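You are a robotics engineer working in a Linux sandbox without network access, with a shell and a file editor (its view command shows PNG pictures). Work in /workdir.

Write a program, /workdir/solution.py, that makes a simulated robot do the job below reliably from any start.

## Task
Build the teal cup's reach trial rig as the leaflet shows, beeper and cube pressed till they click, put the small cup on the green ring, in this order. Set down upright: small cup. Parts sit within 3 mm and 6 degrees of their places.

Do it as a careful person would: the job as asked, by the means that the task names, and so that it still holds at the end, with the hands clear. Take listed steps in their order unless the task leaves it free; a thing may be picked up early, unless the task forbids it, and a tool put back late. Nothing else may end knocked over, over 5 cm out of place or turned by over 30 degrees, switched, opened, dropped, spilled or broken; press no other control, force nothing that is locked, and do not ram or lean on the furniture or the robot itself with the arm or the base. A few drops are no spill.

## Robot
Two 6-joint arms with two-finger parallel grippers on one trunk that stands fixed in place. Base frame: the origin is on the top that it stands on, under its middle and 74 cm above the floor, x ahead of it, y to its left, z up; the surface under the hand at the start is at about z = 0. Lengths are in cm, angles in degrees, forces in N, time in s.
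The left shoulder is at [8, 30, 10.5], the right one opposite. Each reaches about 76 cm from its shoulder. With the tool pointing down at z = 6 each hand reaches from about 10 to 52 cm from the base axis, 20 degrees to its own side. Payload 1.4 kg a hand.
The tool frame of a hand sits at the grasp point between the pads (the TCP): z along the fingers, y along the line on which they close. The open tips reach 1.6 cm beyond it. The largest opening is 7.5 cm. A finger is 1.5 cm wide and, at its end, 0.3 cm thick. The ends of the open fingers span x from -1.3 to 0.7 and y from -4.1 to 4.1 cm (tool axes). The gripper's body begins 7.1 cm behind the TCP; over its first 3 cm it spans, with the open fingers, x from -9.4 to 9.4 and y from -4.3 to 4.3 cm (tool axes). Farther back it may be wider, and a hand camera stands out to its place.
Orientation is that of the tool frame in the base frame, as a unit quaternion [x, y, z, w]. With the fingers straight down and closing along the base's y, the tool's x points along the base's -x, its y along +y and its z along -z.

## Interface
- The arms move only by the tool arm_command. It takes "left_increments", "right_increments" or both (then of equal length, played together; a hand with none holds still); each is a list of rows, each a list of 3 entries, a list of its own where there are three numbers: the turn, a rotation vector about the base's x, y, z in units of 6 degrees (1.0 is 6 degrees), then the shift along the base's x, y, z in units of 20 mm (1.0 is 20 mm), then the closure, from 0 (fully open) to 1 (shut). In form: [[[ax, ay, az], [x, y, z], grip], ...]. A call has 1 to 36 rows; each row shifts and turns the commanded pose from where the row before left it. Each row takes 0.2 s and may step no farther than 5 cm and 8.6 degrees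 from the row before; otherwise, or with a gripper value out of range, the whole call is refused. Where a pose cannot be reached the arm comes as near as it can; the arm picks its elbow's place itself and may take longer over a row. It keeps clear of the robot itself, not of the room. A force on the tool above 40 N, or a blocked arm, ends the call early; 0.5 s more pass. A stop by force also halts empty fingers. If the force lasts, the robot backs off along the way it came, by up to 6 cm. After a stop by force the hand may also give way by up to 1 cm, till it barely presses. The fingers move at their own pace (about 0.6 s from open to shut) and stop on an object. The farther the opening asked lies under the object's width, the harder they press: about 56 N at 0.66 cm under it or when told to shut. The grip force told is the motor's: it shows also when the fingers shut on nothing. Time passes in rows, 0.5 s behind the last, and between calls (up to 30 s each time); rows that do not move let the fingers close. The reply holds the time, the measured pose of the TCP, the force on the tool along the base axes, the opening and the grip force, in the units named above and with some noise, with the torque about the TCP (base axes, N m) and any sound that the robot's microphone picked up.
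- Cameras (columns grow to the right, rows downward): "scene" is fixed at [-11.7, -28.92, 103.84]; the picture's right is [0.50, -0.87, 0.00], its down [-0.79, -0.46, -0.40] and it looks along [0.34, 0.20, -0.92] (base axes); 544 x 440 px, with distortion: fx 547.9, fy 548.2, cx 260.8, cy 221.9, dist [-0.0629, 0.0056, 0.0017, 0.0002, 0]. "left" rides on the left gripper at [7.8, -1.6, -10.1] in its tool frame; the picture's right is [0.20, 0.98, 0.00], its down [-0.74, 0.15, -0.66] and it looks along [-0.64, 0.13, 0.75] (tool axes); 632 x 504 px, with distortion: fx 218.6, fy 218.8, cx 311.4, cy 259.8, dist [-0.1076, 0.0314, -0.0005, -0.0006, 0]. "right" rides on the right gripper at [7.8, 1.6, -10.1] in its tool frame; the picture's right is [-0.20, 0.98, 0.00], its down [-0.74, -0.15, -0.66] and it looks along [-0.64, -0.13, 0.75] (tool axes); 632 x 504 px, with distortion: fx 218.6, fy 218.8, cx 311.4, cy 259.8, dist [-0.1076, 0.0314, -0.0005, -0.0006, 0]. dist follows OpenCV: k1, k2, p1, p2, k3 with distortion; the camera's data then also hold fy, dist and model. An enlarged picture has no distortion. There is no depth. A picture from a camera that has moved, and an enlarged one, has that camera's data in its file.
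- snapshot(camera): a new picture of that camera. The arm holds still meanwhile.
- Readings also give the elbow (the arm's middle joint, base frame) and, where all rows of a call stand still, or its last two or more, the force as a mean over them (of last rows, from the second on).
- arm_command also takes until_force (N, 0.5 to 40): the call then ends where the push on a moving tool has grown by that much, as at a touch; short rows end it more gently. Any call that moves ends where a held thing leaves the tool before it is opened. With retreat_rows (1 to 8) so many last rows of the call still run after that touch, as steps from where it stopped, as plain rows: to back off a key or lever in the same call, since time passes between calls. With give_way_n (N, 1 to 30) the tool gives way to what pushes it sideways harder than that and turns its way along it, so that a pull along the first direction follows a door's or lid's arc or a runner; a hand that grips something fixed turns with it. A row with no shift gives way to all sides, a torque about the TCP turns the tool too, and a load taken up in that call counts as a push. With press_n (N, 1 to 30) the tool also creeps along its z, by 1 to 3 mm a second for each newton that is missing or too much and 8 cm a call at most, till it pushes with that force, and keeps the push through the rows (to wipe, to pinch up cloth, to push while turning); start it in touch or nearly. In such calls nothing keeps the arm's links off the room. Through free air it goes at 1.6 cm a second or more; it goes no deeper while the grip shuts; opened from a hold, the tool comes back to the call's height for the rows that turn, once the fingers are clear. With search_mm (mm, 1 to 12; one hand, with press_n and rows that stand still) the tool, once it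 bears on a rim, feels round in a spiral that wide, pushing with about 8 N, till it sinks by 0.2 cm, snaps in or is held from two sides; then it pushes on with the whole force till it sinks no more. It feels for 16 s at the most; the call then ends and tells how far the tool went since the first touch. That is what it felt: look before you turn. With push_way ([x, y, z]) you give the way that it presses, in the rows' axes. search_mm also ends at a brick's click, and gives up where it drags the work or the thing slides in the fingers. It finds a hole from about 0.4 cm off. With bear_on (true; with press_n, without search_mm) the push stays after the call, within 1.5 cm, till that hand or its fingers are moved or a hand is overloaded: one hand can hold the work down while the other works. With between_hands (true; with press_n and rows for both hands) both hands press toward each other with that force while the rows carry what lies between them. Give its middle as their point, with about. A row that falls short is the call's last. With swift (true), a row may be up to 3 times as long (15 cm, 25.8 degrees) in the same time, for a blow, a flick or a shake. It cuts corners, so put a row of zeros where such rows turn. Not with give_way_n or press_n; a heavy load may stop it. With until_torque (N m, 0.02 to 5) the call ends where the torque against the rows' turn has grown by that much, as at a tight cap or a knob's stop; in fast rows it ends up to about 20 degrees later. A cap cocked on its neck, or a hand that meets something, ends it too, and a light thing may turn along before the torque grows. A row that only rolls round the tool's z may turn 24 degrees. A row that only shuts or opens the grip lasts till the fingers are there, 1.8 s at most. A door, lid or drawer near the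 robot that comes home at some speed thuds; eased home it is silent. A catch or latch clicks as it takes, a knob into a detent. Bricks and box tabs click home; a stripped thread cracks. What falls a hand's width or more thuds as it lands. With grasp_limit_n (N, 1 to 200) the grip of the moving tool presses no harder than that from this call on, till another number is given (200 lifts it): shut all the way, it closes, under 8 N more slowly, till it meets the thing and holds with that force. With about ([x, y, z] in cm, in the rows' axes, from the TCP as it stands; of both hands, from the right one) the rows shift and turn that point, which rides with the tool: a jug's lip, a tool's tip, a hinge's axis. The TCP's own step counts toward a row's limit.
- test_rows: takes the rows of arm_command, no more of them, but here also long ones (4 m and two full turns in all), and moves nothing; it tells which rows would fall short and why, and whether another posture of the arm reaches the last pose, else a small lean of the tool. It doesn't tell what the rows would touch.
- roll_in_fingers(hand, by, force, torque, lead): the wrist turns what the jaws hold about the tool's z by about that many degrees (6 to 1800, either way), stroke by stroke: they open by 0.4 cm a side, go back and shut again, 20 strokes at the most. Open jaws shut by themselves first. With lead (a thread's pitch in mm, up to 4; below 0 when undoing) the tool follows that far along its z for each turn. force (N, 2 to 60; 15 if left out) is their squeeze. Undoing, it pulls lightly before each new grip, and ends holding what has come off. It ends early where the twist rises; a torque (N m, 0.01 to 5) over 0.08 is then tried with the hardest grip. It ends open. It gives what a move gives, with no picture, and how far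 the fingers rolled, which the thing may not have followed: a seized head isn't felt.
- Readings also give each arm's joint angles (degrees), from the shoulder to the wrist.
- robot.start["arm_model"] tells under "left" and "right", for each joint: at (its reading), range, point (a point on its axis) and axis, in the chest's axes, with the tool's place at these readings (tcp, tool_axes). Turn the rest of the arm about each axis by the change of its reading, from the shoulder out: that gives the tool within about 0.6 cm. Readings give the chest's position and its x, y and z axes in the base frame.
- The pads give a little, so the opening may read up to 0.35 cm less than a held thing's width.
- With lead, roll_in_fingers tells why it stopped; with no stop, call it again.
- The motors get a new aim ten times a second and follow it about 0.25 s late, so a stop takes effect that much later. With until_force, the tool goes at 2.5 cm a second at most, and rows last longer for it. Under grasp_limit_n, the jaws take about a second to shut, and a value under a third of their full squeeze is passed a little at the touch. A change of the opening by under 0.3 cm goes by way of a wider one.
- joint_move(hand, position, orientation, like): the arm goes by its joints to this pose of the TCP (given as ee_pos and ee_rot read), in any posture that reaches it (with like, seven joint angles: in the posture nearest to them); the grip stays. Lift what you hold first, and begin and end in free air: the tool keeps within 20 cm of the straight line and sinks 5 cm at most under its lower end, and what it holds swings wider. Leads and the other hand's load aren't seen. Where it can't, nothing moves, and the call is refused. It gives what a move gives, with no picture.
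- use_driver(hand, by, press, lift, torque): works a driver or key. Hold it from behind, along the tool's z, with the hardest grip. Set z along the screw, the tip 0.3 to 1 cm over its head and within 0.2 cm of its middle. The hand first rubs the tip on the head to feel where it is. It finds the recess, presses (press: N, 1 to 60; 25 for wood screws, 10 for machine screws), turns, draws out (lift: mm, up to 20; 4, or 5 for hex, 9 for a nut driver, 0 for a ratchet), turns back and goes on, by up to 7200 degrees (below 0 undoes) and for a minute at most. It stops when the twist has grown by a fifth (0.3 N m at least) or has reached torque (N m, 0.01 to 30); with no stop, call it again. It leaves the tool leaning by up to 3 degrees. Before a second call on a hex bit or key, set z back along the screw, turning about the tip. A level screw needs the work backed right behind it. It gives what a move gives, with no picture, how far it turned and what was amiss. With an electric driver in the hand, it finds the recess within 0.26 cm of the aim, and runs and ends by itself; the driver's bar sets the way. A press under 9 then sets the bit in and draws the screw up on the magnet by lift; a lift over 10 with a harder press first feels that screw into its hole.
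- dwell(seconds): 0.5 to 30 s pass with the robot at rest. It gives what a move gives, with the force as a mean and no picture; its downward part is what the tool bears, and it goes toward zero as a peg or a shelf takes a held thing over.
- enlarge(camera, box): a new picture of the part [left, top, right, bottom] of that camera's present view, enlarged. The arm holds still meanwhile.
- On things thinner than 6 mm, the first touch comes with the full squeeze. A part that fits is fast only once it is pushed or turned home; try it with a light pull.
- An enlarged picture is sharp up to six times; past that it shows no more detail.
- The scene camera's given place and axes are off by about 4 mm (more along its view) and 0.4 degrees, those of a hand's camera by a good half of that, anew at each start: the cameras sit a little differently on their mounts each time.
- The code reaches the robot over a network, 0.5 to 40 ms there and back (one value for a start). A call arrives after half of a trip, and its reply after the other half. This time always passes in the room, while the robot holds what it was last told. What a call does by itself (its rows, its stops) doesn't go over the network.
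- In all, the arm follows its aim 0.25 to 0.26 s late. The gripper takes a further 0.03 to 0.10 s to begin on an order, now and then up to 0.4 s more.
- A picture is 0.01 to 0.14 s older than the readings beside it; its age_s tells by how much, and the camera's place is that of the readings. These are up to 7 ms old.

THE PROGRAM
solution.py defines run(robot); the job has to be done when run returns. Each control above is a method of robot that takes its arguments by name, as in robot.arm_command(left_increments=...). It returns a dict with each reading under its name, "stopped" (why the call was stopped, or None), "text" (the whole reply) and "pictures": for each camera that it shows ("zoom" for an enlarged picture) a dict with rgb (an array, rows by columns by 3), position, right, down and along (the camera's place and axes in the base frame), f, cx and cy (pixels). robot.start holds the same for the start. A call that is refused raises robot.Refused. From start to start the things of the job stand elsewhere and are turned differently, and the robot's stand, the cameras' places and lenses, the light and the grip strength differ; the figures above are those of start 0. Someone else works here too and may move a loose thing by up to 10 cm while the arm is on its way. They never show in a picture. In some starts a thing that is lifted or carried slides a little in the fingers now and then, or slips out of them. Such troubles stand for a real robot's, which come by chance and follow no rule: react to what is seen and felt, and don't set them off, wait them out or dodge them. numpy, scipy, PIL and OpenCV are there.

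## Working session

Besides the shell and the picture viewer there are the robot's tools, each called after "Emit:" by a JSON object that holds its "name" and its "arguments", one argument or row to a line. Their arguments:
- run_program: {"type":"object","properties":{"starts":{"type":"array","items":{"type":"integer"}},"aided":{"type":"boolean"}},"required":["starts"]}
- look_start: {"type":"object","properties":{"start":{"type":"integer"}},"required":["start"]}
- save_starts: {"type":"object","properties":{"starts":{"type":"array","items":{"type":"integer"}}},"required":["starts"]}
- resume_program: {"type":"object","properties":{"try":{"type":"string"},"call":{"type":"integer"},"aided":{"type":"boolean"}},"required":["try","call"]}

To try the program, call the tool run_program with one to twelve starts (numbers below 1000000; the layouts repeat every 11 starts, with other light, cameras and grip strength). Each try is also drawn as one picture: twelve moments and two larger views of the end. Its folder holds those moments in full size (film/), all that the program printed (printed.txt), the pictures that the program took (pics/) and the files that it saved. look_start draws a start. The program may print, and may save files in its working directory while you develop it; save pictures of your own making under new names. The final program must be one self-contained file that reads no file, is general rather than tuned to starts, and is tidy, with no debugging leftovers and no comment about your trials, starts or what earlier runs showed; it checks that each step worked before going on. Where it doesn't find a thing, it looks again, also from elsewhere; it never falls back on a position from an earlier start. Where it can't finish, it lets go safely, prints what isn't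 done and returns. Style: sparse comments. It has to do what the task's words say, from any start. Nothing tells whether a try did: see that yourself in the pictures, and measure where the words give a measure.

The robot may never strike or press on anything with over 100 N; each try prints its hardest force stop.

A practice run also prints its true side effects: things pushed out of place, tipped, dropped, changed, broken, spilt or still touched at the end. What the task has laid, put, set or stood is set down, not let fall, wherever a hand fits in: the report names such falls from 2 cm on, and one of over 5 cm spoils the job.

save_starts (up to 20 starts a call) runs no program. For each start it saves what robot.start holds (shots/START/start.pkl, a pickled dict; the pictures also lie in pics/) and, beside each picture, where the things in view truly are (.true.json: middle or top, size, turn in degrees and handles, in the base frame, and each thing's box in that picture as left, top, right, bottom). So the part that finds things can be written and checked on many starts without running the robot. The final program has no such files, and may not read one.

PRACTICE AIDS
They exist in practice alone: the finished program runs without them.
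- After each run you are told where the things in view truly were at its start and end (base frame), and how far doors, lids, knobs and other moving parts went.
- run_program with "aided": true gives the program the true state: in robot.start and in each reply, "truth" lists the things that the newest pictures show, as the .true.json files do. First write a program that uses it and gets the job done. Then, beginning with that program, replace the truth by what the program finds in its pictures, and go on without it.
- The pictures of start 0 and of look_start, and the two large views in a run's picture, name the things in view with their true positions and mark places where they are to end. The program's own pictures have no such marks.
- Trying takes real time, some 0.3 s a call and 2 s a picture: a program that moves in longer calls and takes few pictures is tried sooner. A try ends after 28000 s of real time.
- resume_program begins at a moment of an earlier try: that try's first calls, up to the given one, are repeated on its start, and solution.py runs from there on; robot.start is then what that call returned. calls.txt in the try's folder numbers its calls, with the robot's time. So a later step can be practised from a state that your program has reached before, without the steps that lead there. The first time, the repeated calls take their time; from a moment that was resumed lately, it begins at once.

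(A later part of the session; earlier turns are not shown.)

```bash
cd /workdir && F='s/lead \[[^]]*\]//; s/dcam.*//; s/F \[[^]]*\]//; s/tilt \[/t[/; s/  */ /g; s/at \[[^]]*\]//'; sed -n '/== place screen/,/placed screen/p' runs/031_start154/debug.txt | sed "$F" | grep -v "nudge\|v1 \|push" | cut -c1-150 | head -44
```

```text
== place screen call 117 t=196.8 cpu=74
 [118] travel  w 0.37 rel [ 0.05 -0.05 11.32] t[0.04 0.16] yaw 0.2
 grip [ 1.08 -0.01 4.87] d [-0.02 -0. 0. -0.01 -0.02 -0.07] rel [ 0.1 0.03 11.29] t[-0.1 0.15] yaw 0.1
 grip [ 1.07 -0.01 4.88] d [-0. -0. 0. -0. -0. -0.01] rel [ 0.05 -0.02 11.27] t[0.03 0.22] yaw 0.2
 fit68 [120] v2 base:0.86/371 post 1:0.82/152 post 2:0.67/57 beeper:0.84/117 screen:0.83/122 
 grip [1.07 0. 4.9 ] d [-0. 0.01 0.02 -0.1 0.1 -0.09] rel [ 0.02 -0.01 11.23] t[0.11 0.39] yaw 0.2
 [121] straight  w 0.37 rel [ 0.06 -0.02 9.25] t[0.37 0.09] yaw -0.2
 grip [1.07 0. 4.89] d [-0. -0. -0.01 -0.03 0.13 -0.07] rel [0.05 0.03 9.2 ] t[0.28 0.13] yaw 0.2
 grip [1.07 0. 4.9 ] d [-0. -0. 0.01 0.01 -0.07 -0.01] rel [ 0.03 -0. 9.22] t[0.31 0.04] yaw 0.4
 fit71 [124] v2 base:0.85/409 post 1:0.84/131 post 2:0.67/95 beeper:0.80/120 screen:0.81/121 
 grip [1.06 0. 4.93] d [-0.01 0. 0.02 -0.01 -0.11 -0.02] rel [0.03 0.01 9.17] t[ 0.28 -0.06] yaw 0.3
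 [127] straight  w 0.37 rel [-0.05 -0.05 5.4 ] t[ 0.15 -0.11] yaw -0.1
 [128] straight  w 0.37 rel [ 0.02 -0.01 2.67] t[0.18 0.11] yaw -0.1
 [129] straight  w 0.37 rel [0.04 0. 0.18] t[-0.08 -0.09] yaw -0.2
 !! ENDS 133 screen 3 True 0.9
 grip [ 2.04 -0.02 4.67] d [ 0.11 -0.02 -0.03 0.1 0.18 -0.05] rel [1.09 0. 0.01] t[-0.16 0.06] yaw -0.2
 grip [ 2.03 -0.02 4.67] d [-0. -0. 0. 0.02 -0.05 0. ] rel [0.99 0. 0.06] t[-0.1 0.11] yaw 0.0
 fit74 [134] v2 base:0.73/576 post 1:0.73/14 post 2:0.62/395 beeper:0.68/134 screen:0.85/66 
 grip [ 2.01 -0.02 4.68] d [-0.02 0.01 0.01 -0.02 -0.04 0.03] rel [1. 0.01 0.06] t[-0.09 0.15] yaw -0.2
 inserted False
 [135] straight  w 0.37 rel [0.95 0.07 9.28] t[-0.2 0.14] yaw -0.0
 [136] straight  w 0.37 rel [0.04 0.12 9.22] t[ 0.02 -0.07] yaw -0.1
 !! ENDS 138 screen 3 True 0.9
 grip [ 1.06 -0.01 4.92] d [-0.08 0.01 0.01 -0.04 -0.09 0.01] rel [-0.87 -0. 9.07] t[ 0.33 -0.32] yaw -0.1
 grip [ 1.06 -0.01 4.92] d [-0.01 0. -0. -0.01 -0.01 -0.01] rel [-0.8 -0. 9.07] t[ 0.33 -0.29] yaw -0.3
 fit77 [139] v2 base:0.87/375 post 1:0.81/131 post 2:0.68/50 beeper:0.83/121 screen:0.82/121 
 grip [1.06 0. 4.93] d [-0. 0.01 0.01 -0.06 0. -0. ] rel [-0.81 0. 9.03] t[ 0.43 -0.27] yaw -0.4
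 [140] straight  w 0.37 rel [-0.08 -0.02 9.14] t[0.06 0.05] yaw -0.0
 grip [1.06 0. 4.92] d [ 0. -0. -0.01 -0.01 0.17 -0.04] rel [-0.07 -0.02 9.15] t[0.05 0.21] yaw 0.0
 grip [1.06 0. 4.92] d [-0. -0. 0.01 0.01 -0.05 -0. ] rel [-0.2 -0.11 9.17] t[ 0.15 -0. ] yaw 0.3
 fit80 [142] v2 base:0.85/404 post 1:0.80/118 post 2:0.72/81 beeper:0.81/119 screen:0.81/121 
 grip [1.05 0. 4.94] d [-0.01 0. 0.01 -0.01 -0.14 0.03] rel [-0.22 -0.1 9.14] t[ 0.16 -0.14] yaw 0.2
 [147] straight  w 0.37 rel [ 0.01 -0.01 5.33] t[0.17 0.16] yaw 0.0
 [148] straight  w 0.37 rel [-0.02 0.02 2.65] t[0.1 0.16] yaw 0.1
 [149] straight  w 0.37 rel [-0.01 0.02 -0.05] t[-0.22 -0.2 ] yaw 0.0
 !! ENDS 153 screen 3 True 0.9
 grip [ 1.96 -0.02 4.68] d [ 0.04 -0.02 -0.02 0.07 -0.33 -0.04] rel [ 0.98 0.03 -0.08] t[-0.42 -0.5 ] yaw 0.1
 grip [ 1.95 -0.02 4.67] d [-0. -0. -0. 0.01 -0.03 -0. ] rel [0.93 0.03 0. ] t[-0.44 -0.43] yaw 0.2
 fit83 [154] v2 base:0.74/575 post 1:0.69/13 post 2:0.62/390 beeper:0.68/135 screen:0.81/64 
 grip [ 1.94 -0.02 4.68] d [-0.02 0.01 0.01 -0.02 -0.02 0.03] rel [ 0.93 0.03 -0. ] t[-0.39 -0.38] yaw 0.0
 inserted False
 [155] straight  w 0.37 rel [0.92 0.08 9.27] t[-0.64 -0.55] yaw 0.1
 [156] straight  w 0.37 rel [0.1 0.07 9.11] t[-0.16 -0.06] yaw -0.2
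 !! ENDS 158 screen 3 True 0.9
```

```bash
cd /workdir && wc -l src/*.py && grep -n "find_ends" src/*.py && cat build.sh
```

```text
   95 src/a_geom.py
  243 src/b_shapes.py
  359 src/c_vision.py
  201 src/d_arm.py
  253 src/e_world.py
  148 src/f_plan.py
  533 src/g_job.py
 1832 total
src/e_world.py:177:    def find_ends(self, thing, reach):
src/g_job.py:108:            world.find_ends(thing, 10)
src/g_job.py:137:        world.find_ends(held, 3)
src/g_job.py:261:        clear = world.confirm([thing], {thing: doubt}, [self.things["board"]]) and world.find_ends(thing, 0)
#!/bin/bash
# ./build.sh [debug [STOP_AFTER [DROPS-dict [TILTS-dict]]]]
cd /workdir; cat src/[a-z]_*.py > solution.py
if [ "$1" = debug ]; then printf '\nVERBOSE = True\nSTOP_AFTER = "%s"\n' "$2" >> solution.py; cat debug.py >> solution.py; fi
if [ -n "$3" ]; then printf '\nDROPS = dict(%s)\nTILTS = dict(%s)\n' "$3" "$4" >> solution.py; cat inject.py >> solution.py; fi
python3 -m py_compile solution.py && wc -l solution.py
```

```bash
cd /workdir && cat src/g_job.py
```

```text
# ---------------------------------------------------------------- the job

@dataclass
class Part:
    grip_height: float      # of the pads above the underside
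    width: float            # between the pads
    leans: tuple            # of the hand, the best liked first
    period: int             # the turn after which the part looks the same
    lift: float             # that frees it from where it stands
    slide: float            # between the pads that calls for a new grip; none for parts that would topple outside a holder
    entry: float            # the height over its place at which it meets its seat
    force: float            # that brings it home; none if it is just set down
    clicks: bool = False
    squeeze: float = 200


PARTS = dict(
    beeper=Part(2.55, 3.92, (0, 10, -10), 15, 2.5, 0.7, 0.6, 10, clicks=True),
    post=Part(7.6, 2.0, (25, 15, 35, 5, -5), 90, 4.2, np.inf, 2.2, 10),
    screen=Part(5.0, 0.45, (15, 25, 5, -5, 35), 180, 3.2, np.inf, 8.8, 5),
    rail=Part(2.05, 2.85, (10, 0, 20, -10, 30), 180, 3.0, 0.7, 1.03, 12),
    cube=Part(2.3, 3.6, (15, 25, 5, 35, -5), 90, 3.0, 1.2, 1.2, 10, clicks=True),
    cup=Part(5.6, 6.6, (20, 30, 10, 0, 40, -10), 15, 3.5, 1.2, 0.55, 0, squeeze=18))
SURVEY = np.array([[22, y, 0] for y in (-30, -2, -52, 14)], float)
CLEAR = 3.5                 # the height of the grasp point over a part at which the fingertips are well clear of it
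TURNING = 0.55              # the cost of mounting a part turned against the way it lies in the kit


class Job:
    def __init__(self, robot):
        self.robot, self.arm = robot, Arm(robot)
        self.world = World(robot, self.arm)
        self.planner, self.things = Planner(self.arm, self.world), self.world.things
        self.sockets, self.done, self.troubled = {}, [], False
        self.origin = None              # pose and carrier of the held part before it was picked up
        self.rest = None                # where it is to be set down, if it is being righted
        self.turn = None                # how it is to be turned on its seat
        self.doubted = np.zeros(3)      # where a part was last unclear from close up, and was looked at again

    # ---- moving and looking

    def park_left_arm(self):
        start = reading_pose(self.robot.start, "left")
        shoulder = frame((6, 30, 0))
        poses = [raised(start, 3 * k) for k in range(2)]
        poses += [shoulder @ frame(yaw=5 * k) @ inverse(shoulder) @ poses[-1] for k in range(1, 8)]
        self.robot.arm_command(left_increments=increments(np.array(poses), 0))

    def travel(self, q, opening=None):
        if opening is not None:
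            self.arm.closure = 1 - opening / 7.5
        self.arm.follow(self.planner.route(q, max(self.arm.opening, opening or 0)))

    def look_at(self, spot, rank):
        self.travel(self.planner.viewpoints(spot)[rank])
        self.world.snapshot()

    def survey(self):
        """Finds the base, the board with the parts on it, and the cup."""
        world = self.world
        first = world.views[0]
        for rank in range(3):
            for spot in SURVEY:
                self.look_at(spot, rank)
                if first:
                    world.calibrate([first, world.views[0]])
                    first = None
                self.recognise()
                if all(name in self.things for name in ("base", "board", "cup")):
                    return
        raise Lost("not found: " + ", ".join(name for name in ("base", "board", "cup") if name not in self.things))

    def recognise(self):
        if "base" in self.things:
            self.world.confirm([self.things["base"]], {})
        for name in ("base", "board", "cup"):
            if name not in self.things:
                thing = Thing(name, frame((0, 0, 0)))
                parts = [Thing(n, frame((*at, BOARD_TOP)), carrier=thing) for n, at in KIT.items()] if name == "board" else []
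                self.things.update({t.name: t for t in [thing] + parts})
                if not self.world.seek(thing, [part for part in parts if part.kind != "post"]):
                    for t in [thing] + parts:
                        del self.things[t.name]

    def find(self, thing):
        """Looks for a thing that isn't where it was: in the latest picture first, then from other places."""
        thing.carrier, thing.strayed = None, thing.kind not in ANCHORS
        looks = [(thing.centre, rank) for rank in range(3)] + [(spot, 0) for spot in SURVEY]
        while True:
            self.world.take_bearings(thing)
            if self.world.seek(thing, reach=13) or self.world.seek(thing):
                return
            if not looks:
                raise Lost(f"the {thing.name} was not found")
            self.look_at(*looks.pop(0))

    def see_loose(self, thing):
        """Measures a part in the latest snapshot. False if it turned out to be elsewhere, or another way up."""
        world = self.world
        helpers = [t for t in self.things.values() if t is not thing and norm(t.place - thing.place) < 22 and t.kind != "cup"]
        own = {t: planar(0.05, 0.3) for t in helpers if t.kind not in ANCHORS}
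        height, tilt = (0.2, 2.0) if thing.strayed else (0.03, 1.0 if thing.kind in ("post", "screen") else 0.3)
        pivot = thing.centre if thing.strayed else thing.place
        own[thing] = about(thing, pivot) * spread([0.3, 0.3, height], [tilt, tilt, 2.0])
        if world.confirm([thing], own, helpers, {thing: own[thing] * [3.5, 3.5, 2.5, 2.5, 2.5, 2.5]}):
            world.find_ends(thing, 10)
            world.enlarge(apply(thing.pose, hull_points(thing)))
            if thing.strayed and world.tell_faces(thing):
                return False
            if world.confirm([thing], {**own, thing: own[thing] * 0.4}, helpers, search=False) or not thing.strayed:
                if thing.strayed and world.gap_under(thing, thing.pose) < 0.2:
                    thing.pose = world.grounded(thing, thing.pose)
                return True
        self.find(thing)
        return False

    def examine(self, thing):
        """Finds out from above how a part lies that has fallen or been moved."""
        for rank in (0, 0, 1, 2, 3):
            self.look_at(thing.centre, rank)
            if self.see_loose(thing):
                break
        else:
            raise Trouble(f"the {thing.name} was not seen clearly")
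        standing = self.world.standing(thing)
        if tilt_of(thing.pose) < 3 and norm(standing[:3, 3] - thing.place) < 0.35:
            thing.pose, thing.strayed = standing, False

    def see_held(self):
        """Measures the part in the hand, which may have slid."""
        world, held = self.world, self.world.held
        self.keep_hold()
        world.snapshot()
        world.follow_slide()
        world.find_ends(held, 3)
        return world.confirm([held], {held: world.in_hand()}, wider={held: world.in_hand(4)})

    def see_seat(self):
        """Measures the held part against the rig. False if the base had to be looked for elsewhere."""
        world, base, held = self.world, self.things["base"], self.world.held
        if not self.see_held():
            raise Trouble(f"the {held.name} is not seen in the hand")
        own = {t: self.play(t) for t in self.mounted}
        if not world.confirm([base], {**own, held: world.in_hand(0.5)}, [held, *self.mounted]):
            self.find(base)
            return False
        foot = hull_points(held)
        foot = foot[foot[:, 2] < 2.5]
        world.enlarge(np.vstack([apply(held.pose, foot), apply(raised(held.pose, -2), foot)]))
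        world.confirm([base, held], {**own, held: world.in_hand(0.6)}, self.mounted, search=False)
        return True

    @property
    def mounted(self):
        return [thing for thing in self.things.values() if thing.carrier is self.things["base"]]

    @staticmethod
    def play(thing):
        """How a mounted part may sit."""
        if thing.kind == "cup":
            return spread([0.15, 0.15, 0.01], 0.1)
        return spread(0.03, [0.6, 0.6, 1.0]) if thing.kind == "post" else spread([0.1, 0.1, 0.05], 0.5)

    # ---- where the parts belong

    def seat(self, thing):
        base = self.things["base"].pose
        if thing.kind in ("beeper", "cup"):
            return base @ frame((*(BEEPER_SEAT if thing.kind == "beeper" else CUP_SEAT), PLATE_TOP))
        if thing.kind == "post":
            return base @ frame((self.sockets[thing.name] * POST_X, POST_Y, PLATE_TOP))
        if thing.kind == "cube":
            return self.things["rail"].pose @ frame((0, 0, 1.8))
        left, right = (apply(self.things[name].pose, POST_LENGTH * UP) for name in sorted(self.sockets, key=self.sockets.get))
        return frame((left + right) / 2 - PARTS[thing.kind].entry * UP, np.arctan2(*(right - left)[1::-1]) / DEG)

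    # ---- picking up

    def choose_grasp(self, thing):
        """The tool's pose in the part's frame that suits both where it stands and where it goes."""
        part, seat = PARTS[thing.kind], self.seat(thing)
        grasps = np.array([[tool_frame((0, 0, part.grip_height), yaw, lean) @ frame((0.2, 0, 0))
                            for yaw in range(0, 360, part.period)] for lean in part.leans])
        opening, top = min(7.5, part.width + 2), thing.high[2] - part.grip_height + CLEAR
        q, there = self.planner.rate(thing.pose @ grasps, opening)
        there += 0.3 * self.planner.rate(raised(thing.pose, max(top, part.lift)) @ grasps, opening)[1]
        seated, here = self.planner.rate(seat @ grasps, opening - 0.6, without=thing)
        here += self.planner.rate(raised(seat, part.entry + 0.3) @ grasps, part.width, without=thing)[1]
        cost = there[:, :, None] + here[:, None, :] + np.abs(q[:, :, None, 5] - seated[:, None, :, 5]) / 300
        cost += (np.abs(q[..., 5]) / 300 + 0.15 * np.arange(len(part.leans))[:, None])[..., None]
        cost += TURNING * (thing.kind not in ROUND) * (1 - np.eye(grasps.shape[1]))
        lean, yaw, _ = np.unravel_index(cost.argmin(), cost.shape)
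        return grasps[lean, yaw]

    def choose_righting(self, thing):
        """A grasp on a fallen part, and a pose on a free spot that is a quarter turn nearer to upright.

        Where there is no room to lean the hand, the part is first moved into the open as it lies.
        """
        part, rate = PARTS[thing.kind], partial(self.planner.rate, wary=True)
        opening, is_post = min(7.5, part.width + 2), thing.kind == "post"
        likes = np.array([thing.pose @ thing.tipped(end) @ frame(yaw=yaw)
                          for end in ((0, 180) if is_post else (0,)) for yaw in range(0, 360, part.period)])
        likes = likes[(np.abs(likes[:, 2, 1]) < np.abs(likes[:, 2, 1]).min() + 0.15) & (likes[:, 2, 0] < 0.15)]
        short = frame((0, 0, min(0, thing.middle[2] - 2, thing.high[0] - 2)))
        grasps = np.array([tool_frame(thing.middle, yaw, lean) @ short for yaw in (0, 180) for lean in range(-180, 180, 4)])
        picks = likes[:, None] @ grasps
        there = np.full(picks.shape[:2], np.inf)
        there[picks[..., 2, 2] < -0.6] = rate(picks[picks[..., 2, 2] < -0.6], opening)[1]
        places = np.array([frame(spot, yaw) for spot in self.planner.free_spots(thing) for yaw in range(0, 360, 30)])
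        spares = np.array((0,) if is_post else (0, 8, 16))      # degrees that the part tips by itself when let go

        def downward(tilt, limit=0.4):
            return (thing.at_rest(tilt) @ grasps)[:, 2, 2] < -limit

        lying, best = 180 if tilt_of(thing.pose) > 135 and not is_post else 90, (25.0, None, None, None)
        in_the_open = self.rest is not None and norm(apply(self.rest, thing.middle) - thing.centre) < 1.5
        for tilt, penalty in ((lying - 90, 0), (lying, 12 if in_the_open else 5)):
            if tilt and penalty < best[0]:
                later = grasps[downward(tilt, 0.6) & downward(tilt - 90 + spares[-1])][::2]
                penalty += rate((places @ thing.at_rest(tilt))[:, None] @ later, opening, without=thing)[1].min(1)[:, None]
            rests = places[:, None] @ np.array([thing.at_rest(tilt + spare) for spare in spares])
            pick_cost = np.where(downward(tilt + spares[-1]), there.min(0), np.inf)
            for k in np.argsort(pick_cost)[:20]:
                if pick_cost[k] + np.min(penalty) + 1 < best[0]:
                    cost = pick_cost[k] + rate(rests @ grasps[k], opening, without=thing)[1] + spares / 10 + penalty
                    if cost.min() < best[0]:
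                        best = cost.min(), likes[there[:, k].argmin()], grasps[k], rests.reshape(-1, 4, 4)[cost.argmin()]
        _, like, grasp, rest = best
        if like is None:
            raise Lost(f"the {thing.name} lies where the hand cannot get at it")
        thing.pose = like
        return grasp, rest

    def scout(self, thing):
        """Looks at a part from high over its grasp, to learn the arm's errors there before the fingers come near."""
        self.travel(self.arm.solve(raised(thing.pose @ self.choose_grasp(thing), 11))[0])
        self.world.snapshot()
        self.world.take_bearings()

    def close_in(self, thing, grasp):
        """Brings the open fingers round a part. False if it wasn't where it had been seen."""
        arm, world = self.arm, self.world
        tolerance = spread([0.1, 0.1, 0.12], [0.8, 0.8, 1.0])

        def target(height=0.0):
            return raised(thing.pose if tilt_of(thing.pose) > 7 else frame(thing.place, yaw_of(thing.pose)), height) @ grasp

        above, expected = thing.top + CLEAR - target()[2, 3], thing.centre
        self.travel(arm.solve(target(above))[0], min(7.5, PARTS[thing.kind].width + 2.2))
        world.snapshot()
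        if not self.see_loose(thing) or norm(thing.centre - expected) > 1.0:
            return False
        arm.straight(target(above - 1.4))
        arm.settle(target(above - 1.4), (0, 0, 0), 2 * tolerance, 3)
        arm.straight(target())
        world.snapshot()
        doubt = about(thing, thing.centre) * spread(0.2, 1.5) if thing.strayed else planar(0.15, 1.0)
        clear = world.confirm([thing], {thing: doubt}, [self.things["board"]]) and world.find_ends(thing, 0)
        if not clear and norm(thing.centre - self.doubted) > 0.5:
            self.doubted, thing.strayed = thing.centre, True
            arm.straight(raised(arm.now, above))
            return False
        arm.settle(target(), (0, 0, 0), tolerance, 4)
        return True

    def pick(self, thing):
        """Takes a part into the hand, having first set it upright if it has fallen over."""
        arm, world, part = self.arm, self.world, PARTS[thing.kind]
        for _ in range(8):
            arm.clicked, self.turn = False, None
            if world.held:
                self.put_down(self.rest, None)
                thing.pose = raised(thing.pose, -world.gap_under(thing, thing.pose))
            if thing.strayed:
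                self.examine(thing)
            grasp, self.rest = self.choose_righting(thing) if tilt_of(thing.pose) > 25 else (self.choose_grasp(thing), None)
            if not self.close_in(thing, grasp):
                continue
            self.origin = thing.pose, thing.carrier
            height = max(part.lift, part.entry + 1.5) if norm(self.offset(thing)[:2]) < 1.2 else part.lift
            world.take(thing, grasp)
            arm.jaws(0, grasp_limit_n=part.squeeze)
            if not (self.is_held() and self.lift(thing, height)):
                self.release(self.origin[1])
            elif self.rest is None:
                return
        raise Trouble(f"the {thing.name} could not be picked up")

    def lift(self, thing, height):
        """Lifts a gripped part clear. False if it slid too far for a safe hold and was set down again."""
        arm, floor, first, rise = self.arm, self.origin[0][2, 3], self.tip, 0.0
        for _ in range(3):
            arm.straight(raised(arm.now, height - rise), stride=1.0)
            self.see_held()
            rise = thing.place[2] - floor
            if norm(self.tip - first) > PARTS[thing.kind].slide:
                arm.straight(raised(arm.now, -rise), stride=1.0, free=False)
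                self.world.carry()
                rise = thing.place[2] - floor
                if rise < 0.3:
                    return False
            elif rise > height - 0.6:
                break
        return True

    def is_held(self):
        width = PARTS[self.world.held.kind].width
        return abs(self.arm.opening - width) < min(0.45, width / 2)

    def keep_hold(self):
        if not self.is_held():
            raise Trouble(f"the {self.world.held.name} has left the fingers")

    def put_down(self, pose, carrier):
        """Sets the held part down at a pose that is not on the rig."""
        arm, world, thing = self.arm, self.world, self.world.held
        above = raised(pose, PARTS[thing.kind].lift)
        self.travel(arm.solve(above @ inverse(world.grip), self.tip)[0])
        self.see_held()
        world.take_bearings()
        arm.settle(above @ inverse(world.grip), self.tip, 2 * self.tolerance(thing), 3)
        arm.straight(raised(pose, -0.25) @ inverse(world.grip), self.tip, stride=0.8, free=False)
        self.release(carrier)

    def release(self, carrier):
        arm, thing = self.arm, self.world.held
        self.world.leave(carrier)
        arm.jaws(min(7.5, max(arm.opening, PARTS[thing.kind].width) + 1.4))
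        arm.straight(raised(arm.now, thing.top + CLEAR - arm.now[2, 3]), stride=1.0)

    # ---- putting in place

    def choose_turn(self, thing):
        """Which of the part's like turns on its seat suits the arm best."""
        part, tip = PARTS[thing.kind], self.world.grip[:3, 3]
        turns = np.array([frame(yaw=yaw) for yaw in range(0, 360, part.period)])
        poses = self.seat(thing) @ turns @ inverse(self.world.grip)
        held, self.world.held = self.world.held, None
        q, cost = self.planner.rate(poses, min(7.5, part.width + 1.4), tip, without=thing)
        cost += self.planner.rate(raised(poses, part.entry + 0.3), part.width, tip, without=thing)[1]
        self.world.held = held
        cost[1:] += TURNING * (thing.kind not in ROUND)
        return turns[(cost + np.abs(q[:, 5] - self.arm.q[5]) / 300).argmin()]

    def offset(self, thing):
        """How far a part is from its place, in the axes of that place."""
        self.world.carry()
        return apply(inverse(self.seat(thing)), thing.place)

    def over_seat(self, height, shift=(0, 0)):
        """The tool's pose that puts the held part so high over its place."""
        return self.seat(self.world.held) @ frame((*shift, height)) @ self.turn @ inverse(self.world.grip)

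    @property
    def tip(self):
        return self.world.grip[:3, 3]

    @staticmethod
    def tolerance(thing):
        if thing.kind in ROUND:
            return spread([0.045, 0.045, 0.12] if thing.kind == "beeper" else [0.07, 0.07, 0.15], [1.2, 1.2, 12])
        return spread([0.045, 0.045, 0.12], [0.7, 0.7, 0.35 if thing.kind in ("screen", "rail") else 1.0])

    def line_up(self, thing, shift):
        """Brings the held part just over its seat and measures it there."""
        arm, entry, tolerance = self.arm, PARTS[thing.kind].entry, self.tolerance(thing)
        for _ in range(8):
            if self.has_clicked(thing):
                return
            if norm(self.offset(thing)[:2]) > 1.5 or self.turn is None:
                self.turn = self.choose_turn(thing)
                self.travel(arm.solve(self.over_seat(entry + 2.4), self.tip)[0])
                self.see_seat()
                continue
            arm.straight(self.over_seat(entry + 0.35), self.tip, stride=1.0)
            arm.settle(self.over_seat(entry + 0.3), self.tip, 2 * tolerance, 3)
            if self.see_seat() and norm(self.offset(thing)[:2]) < 0.5 and self.offset(thing)[2] > entry - 0.1:
                arm.settle(self.over_seat(entry + 0.25, shift), self.tip, tolerance)
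                return
        raise Trouble(f"the {thing.name} could not be lined up")

    def insert(self, thing, shift):
        """Lowers the held part in stages and presses it home, unless it catches on something."""
        arm, part = self.arm, PARTS[thing.kind]
        first = max(part.entry - 0.7, 0)
        for height in np.linspace(first, 0, int(np.ceil(first / 2.8)) + 1):
            if self.has_clicked(thing):
                break
            if height == first:
                arm.nudge(self.over_seat(height, shift), self.tip, self.tolerance(thing) * [1, 1, 1, 2, 2, 1], free=False)
            else:
                arm.straight(self.over_seat(height), self.tip, stride=0.8, free=False)
            for force in (4, 8):
                if self.offset(thing)[2] > height + 0.25:
                    arm.push(-force * UP, self.tip)
            if self.offset(thing)[2] > height + 0.3 and not arm.clicked:
                break
        if arm.clicked or self.offset(thing)[2] < 0.3:
            for force in (part.force / 2, part.force, 18, 26, 34):
                if force <= part.force or part.clicks and not arm.clicked:
                    arm.push(-force * UP, self.tip)
        arm.push(-1 * UP, self.tip)
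        return self.has_clicked(thing) if part.clicks else self.see_seat() and self.is_home(thing)

    def set_down(self, thing):
        """Lowers a part that has no seat to guide it until it just touches, and centres it there."""
        arm = self.arm
        arm.straight(self.over_seat(0.2), self.tip, stride=0.8)
        for attempt in range(5):
            arm.settle(self.over_seat(0.15), self.tip, self.tolerance(thing))
            if not self.see_seat():
                return False
            if self.is_home(thing, 0.11 + 0.02 * attempt):
                return True
        return False

    def place(self, thing):
        arm, part = self.arm, PARTS[thing.kind]
        self.turn = None
        for attempt in range(8):
            shift = 0.08 * (attempt > 1) * np.array([np.cos(2.4 * attempt), np.sin(2.4 * attempt)])
            self.line_up(thing, shift)
            if self.insert(thing, shift) if part.force else self.set_down(thing):
                return self.release(self.things["base"])
            self.keep_hold()
            arm.straight(raised(arm.now, max(0, part.entry + 0.5 - self.offset(thing)[2])), stride=1.0, free=False)
        raise Trouble(f"the {thing.name} did not go into its place")

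    def is_home(self, thing, slack=0.3):
        if norm(self.offset(thing)[:2]) > slack or tilt_of(thing.pose) > 5:
            return False
        foot = hull_points(thing)
        return apply(inverse(self.seat(thing)) @ thing.pose, foot[foot[:, 2] == thing.low[2]])[:, 2].max() < 0.4

    def is_near(self, thing):
        offset = self.offset(thing)
        return self.turn is not None and norm(offset[:2]) < 1.2 and offset[2] < PARTS[thing.kind].entry + 3.5

    def has_clicked(self, thing):
        self.arm.clicked &= PARTS[thing.kind].clicks and self.is_near(thing)
        return self.arm.clicked

    def see_mounted(self, thing):
        """Measures a part that has been let go of in its place, from other sides too if need be."""
        world, base = self.world, self.things["base"]
        offset = self.offset(thing)
        thing.pose = self.seat(thing) @ frame((*offset[:2] * (thing.kind == "cup"), 0)) @ self.turn
        own = {t: self.play(t) for t in self.mounted}
        world.unsettle("base", 0.1, 0.5)
        world.snapshot()
        for rank in range(3):
            if world.confirm([base, thing], own, self.mounted, {thing: 4 * own[thing]}):
                return self.is_home(thing, 0.25)
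            self.look_at(thing.place, rank)
            if not world.confirm([base], {}):
                world.seek(base)
        return False

    def recover(self):
        """Gets the hand into free air. A part that has left it is taken to be right below, until it is seen."""
        thing = self.world.held
        if thing and (self.has_clicked(thing) or not self.is_held()):
            near = self.is_near(thing)
            self.release(self.things["base"] if near else None)
            if not near:
                thing.pose, thing.strayed = self.world.standing(thing), True
        else:
            self.arm.back_off(3)

    def mount(self, thing):
        if thing not in self.mounted:
            if not self.world.held or self.rest is not None:
                self.pick(thing)
            self.place(thing)
        clicked, seen = self.has_clicked(thing), self.see_mounted(thing)
        if not (clicked if PARTS[thing.kind].clicks else seen):
            thing.carrier, thing.strayed = None, thing.strayed or not seen
            raise Trouble(f"the {thing.name} is not home")

    # ---- the whole job

    def persist(self, step, *args, tries=8):
        for _ in range(tries):
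            try:
                if self.troubled:
                    self.recover()
                self.troubled = False
                return step(*args)
            except (Trouble, self.robot.Refused) as trouble:
                print(f"Setback: {trouble}.")
                self.troubled = True
        raise Lost("too many setbacks")

    def assign_sockets(self):
        """The post nearer to the base goes first, into the socket that lies farther from the board."""
        base, board = self.things["base"], self.things["board"]
        posts = sorted(("post 1", "post 2"), key=lambda name: norm(self.things[name].place - base.place))
        far = -np.sign(apply(inverse(base.pose), board.place)[0])
        self.sockets = {posts[0]: far, posts[1]: -far}

    def build(self):
        self.park_left_arm()
        self.persist(self.survey)
        self.assign_sockets()
        self.persist(self.scout, self.things["beeper"])
        for name in ("beeper", *self.sockets, "screen", "rail", "cube", "cup"):
            self.persist(self.mount, self.things[name])
            self.done.append(name)

    def withdraw(self):
        """Sets down whatever is still held, back where it came from if possible, and takes the hand away from the rig."""
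        thing = self.world.held
        if thing:
            place, spots = self.origin, self.planner.free_spots(thing)
            if spots:
                self.origin = frame(spots[0], yaw_of(thing.pose)), None
            self.put_down(*place)
        if "base" in self.things:
            self.travel(self.planner.viewpoints(self.things["base"].place + 8 * UP)[0])


def run(robot):
    job = Job(robot)
    for stage in (job.build, partial(job.persist, job.withdraw, tries=3)):
        try:
            stage()
        except (Lost, robot.Refused) as reason:
            print(f"Stopped: {reason}.")
    left = [name for name in (*KIT, "cup") if name not in job.done]
    print("Not in place: " + ", ".join(left) if left else "The rig is built and the cup is on its ring.")
```

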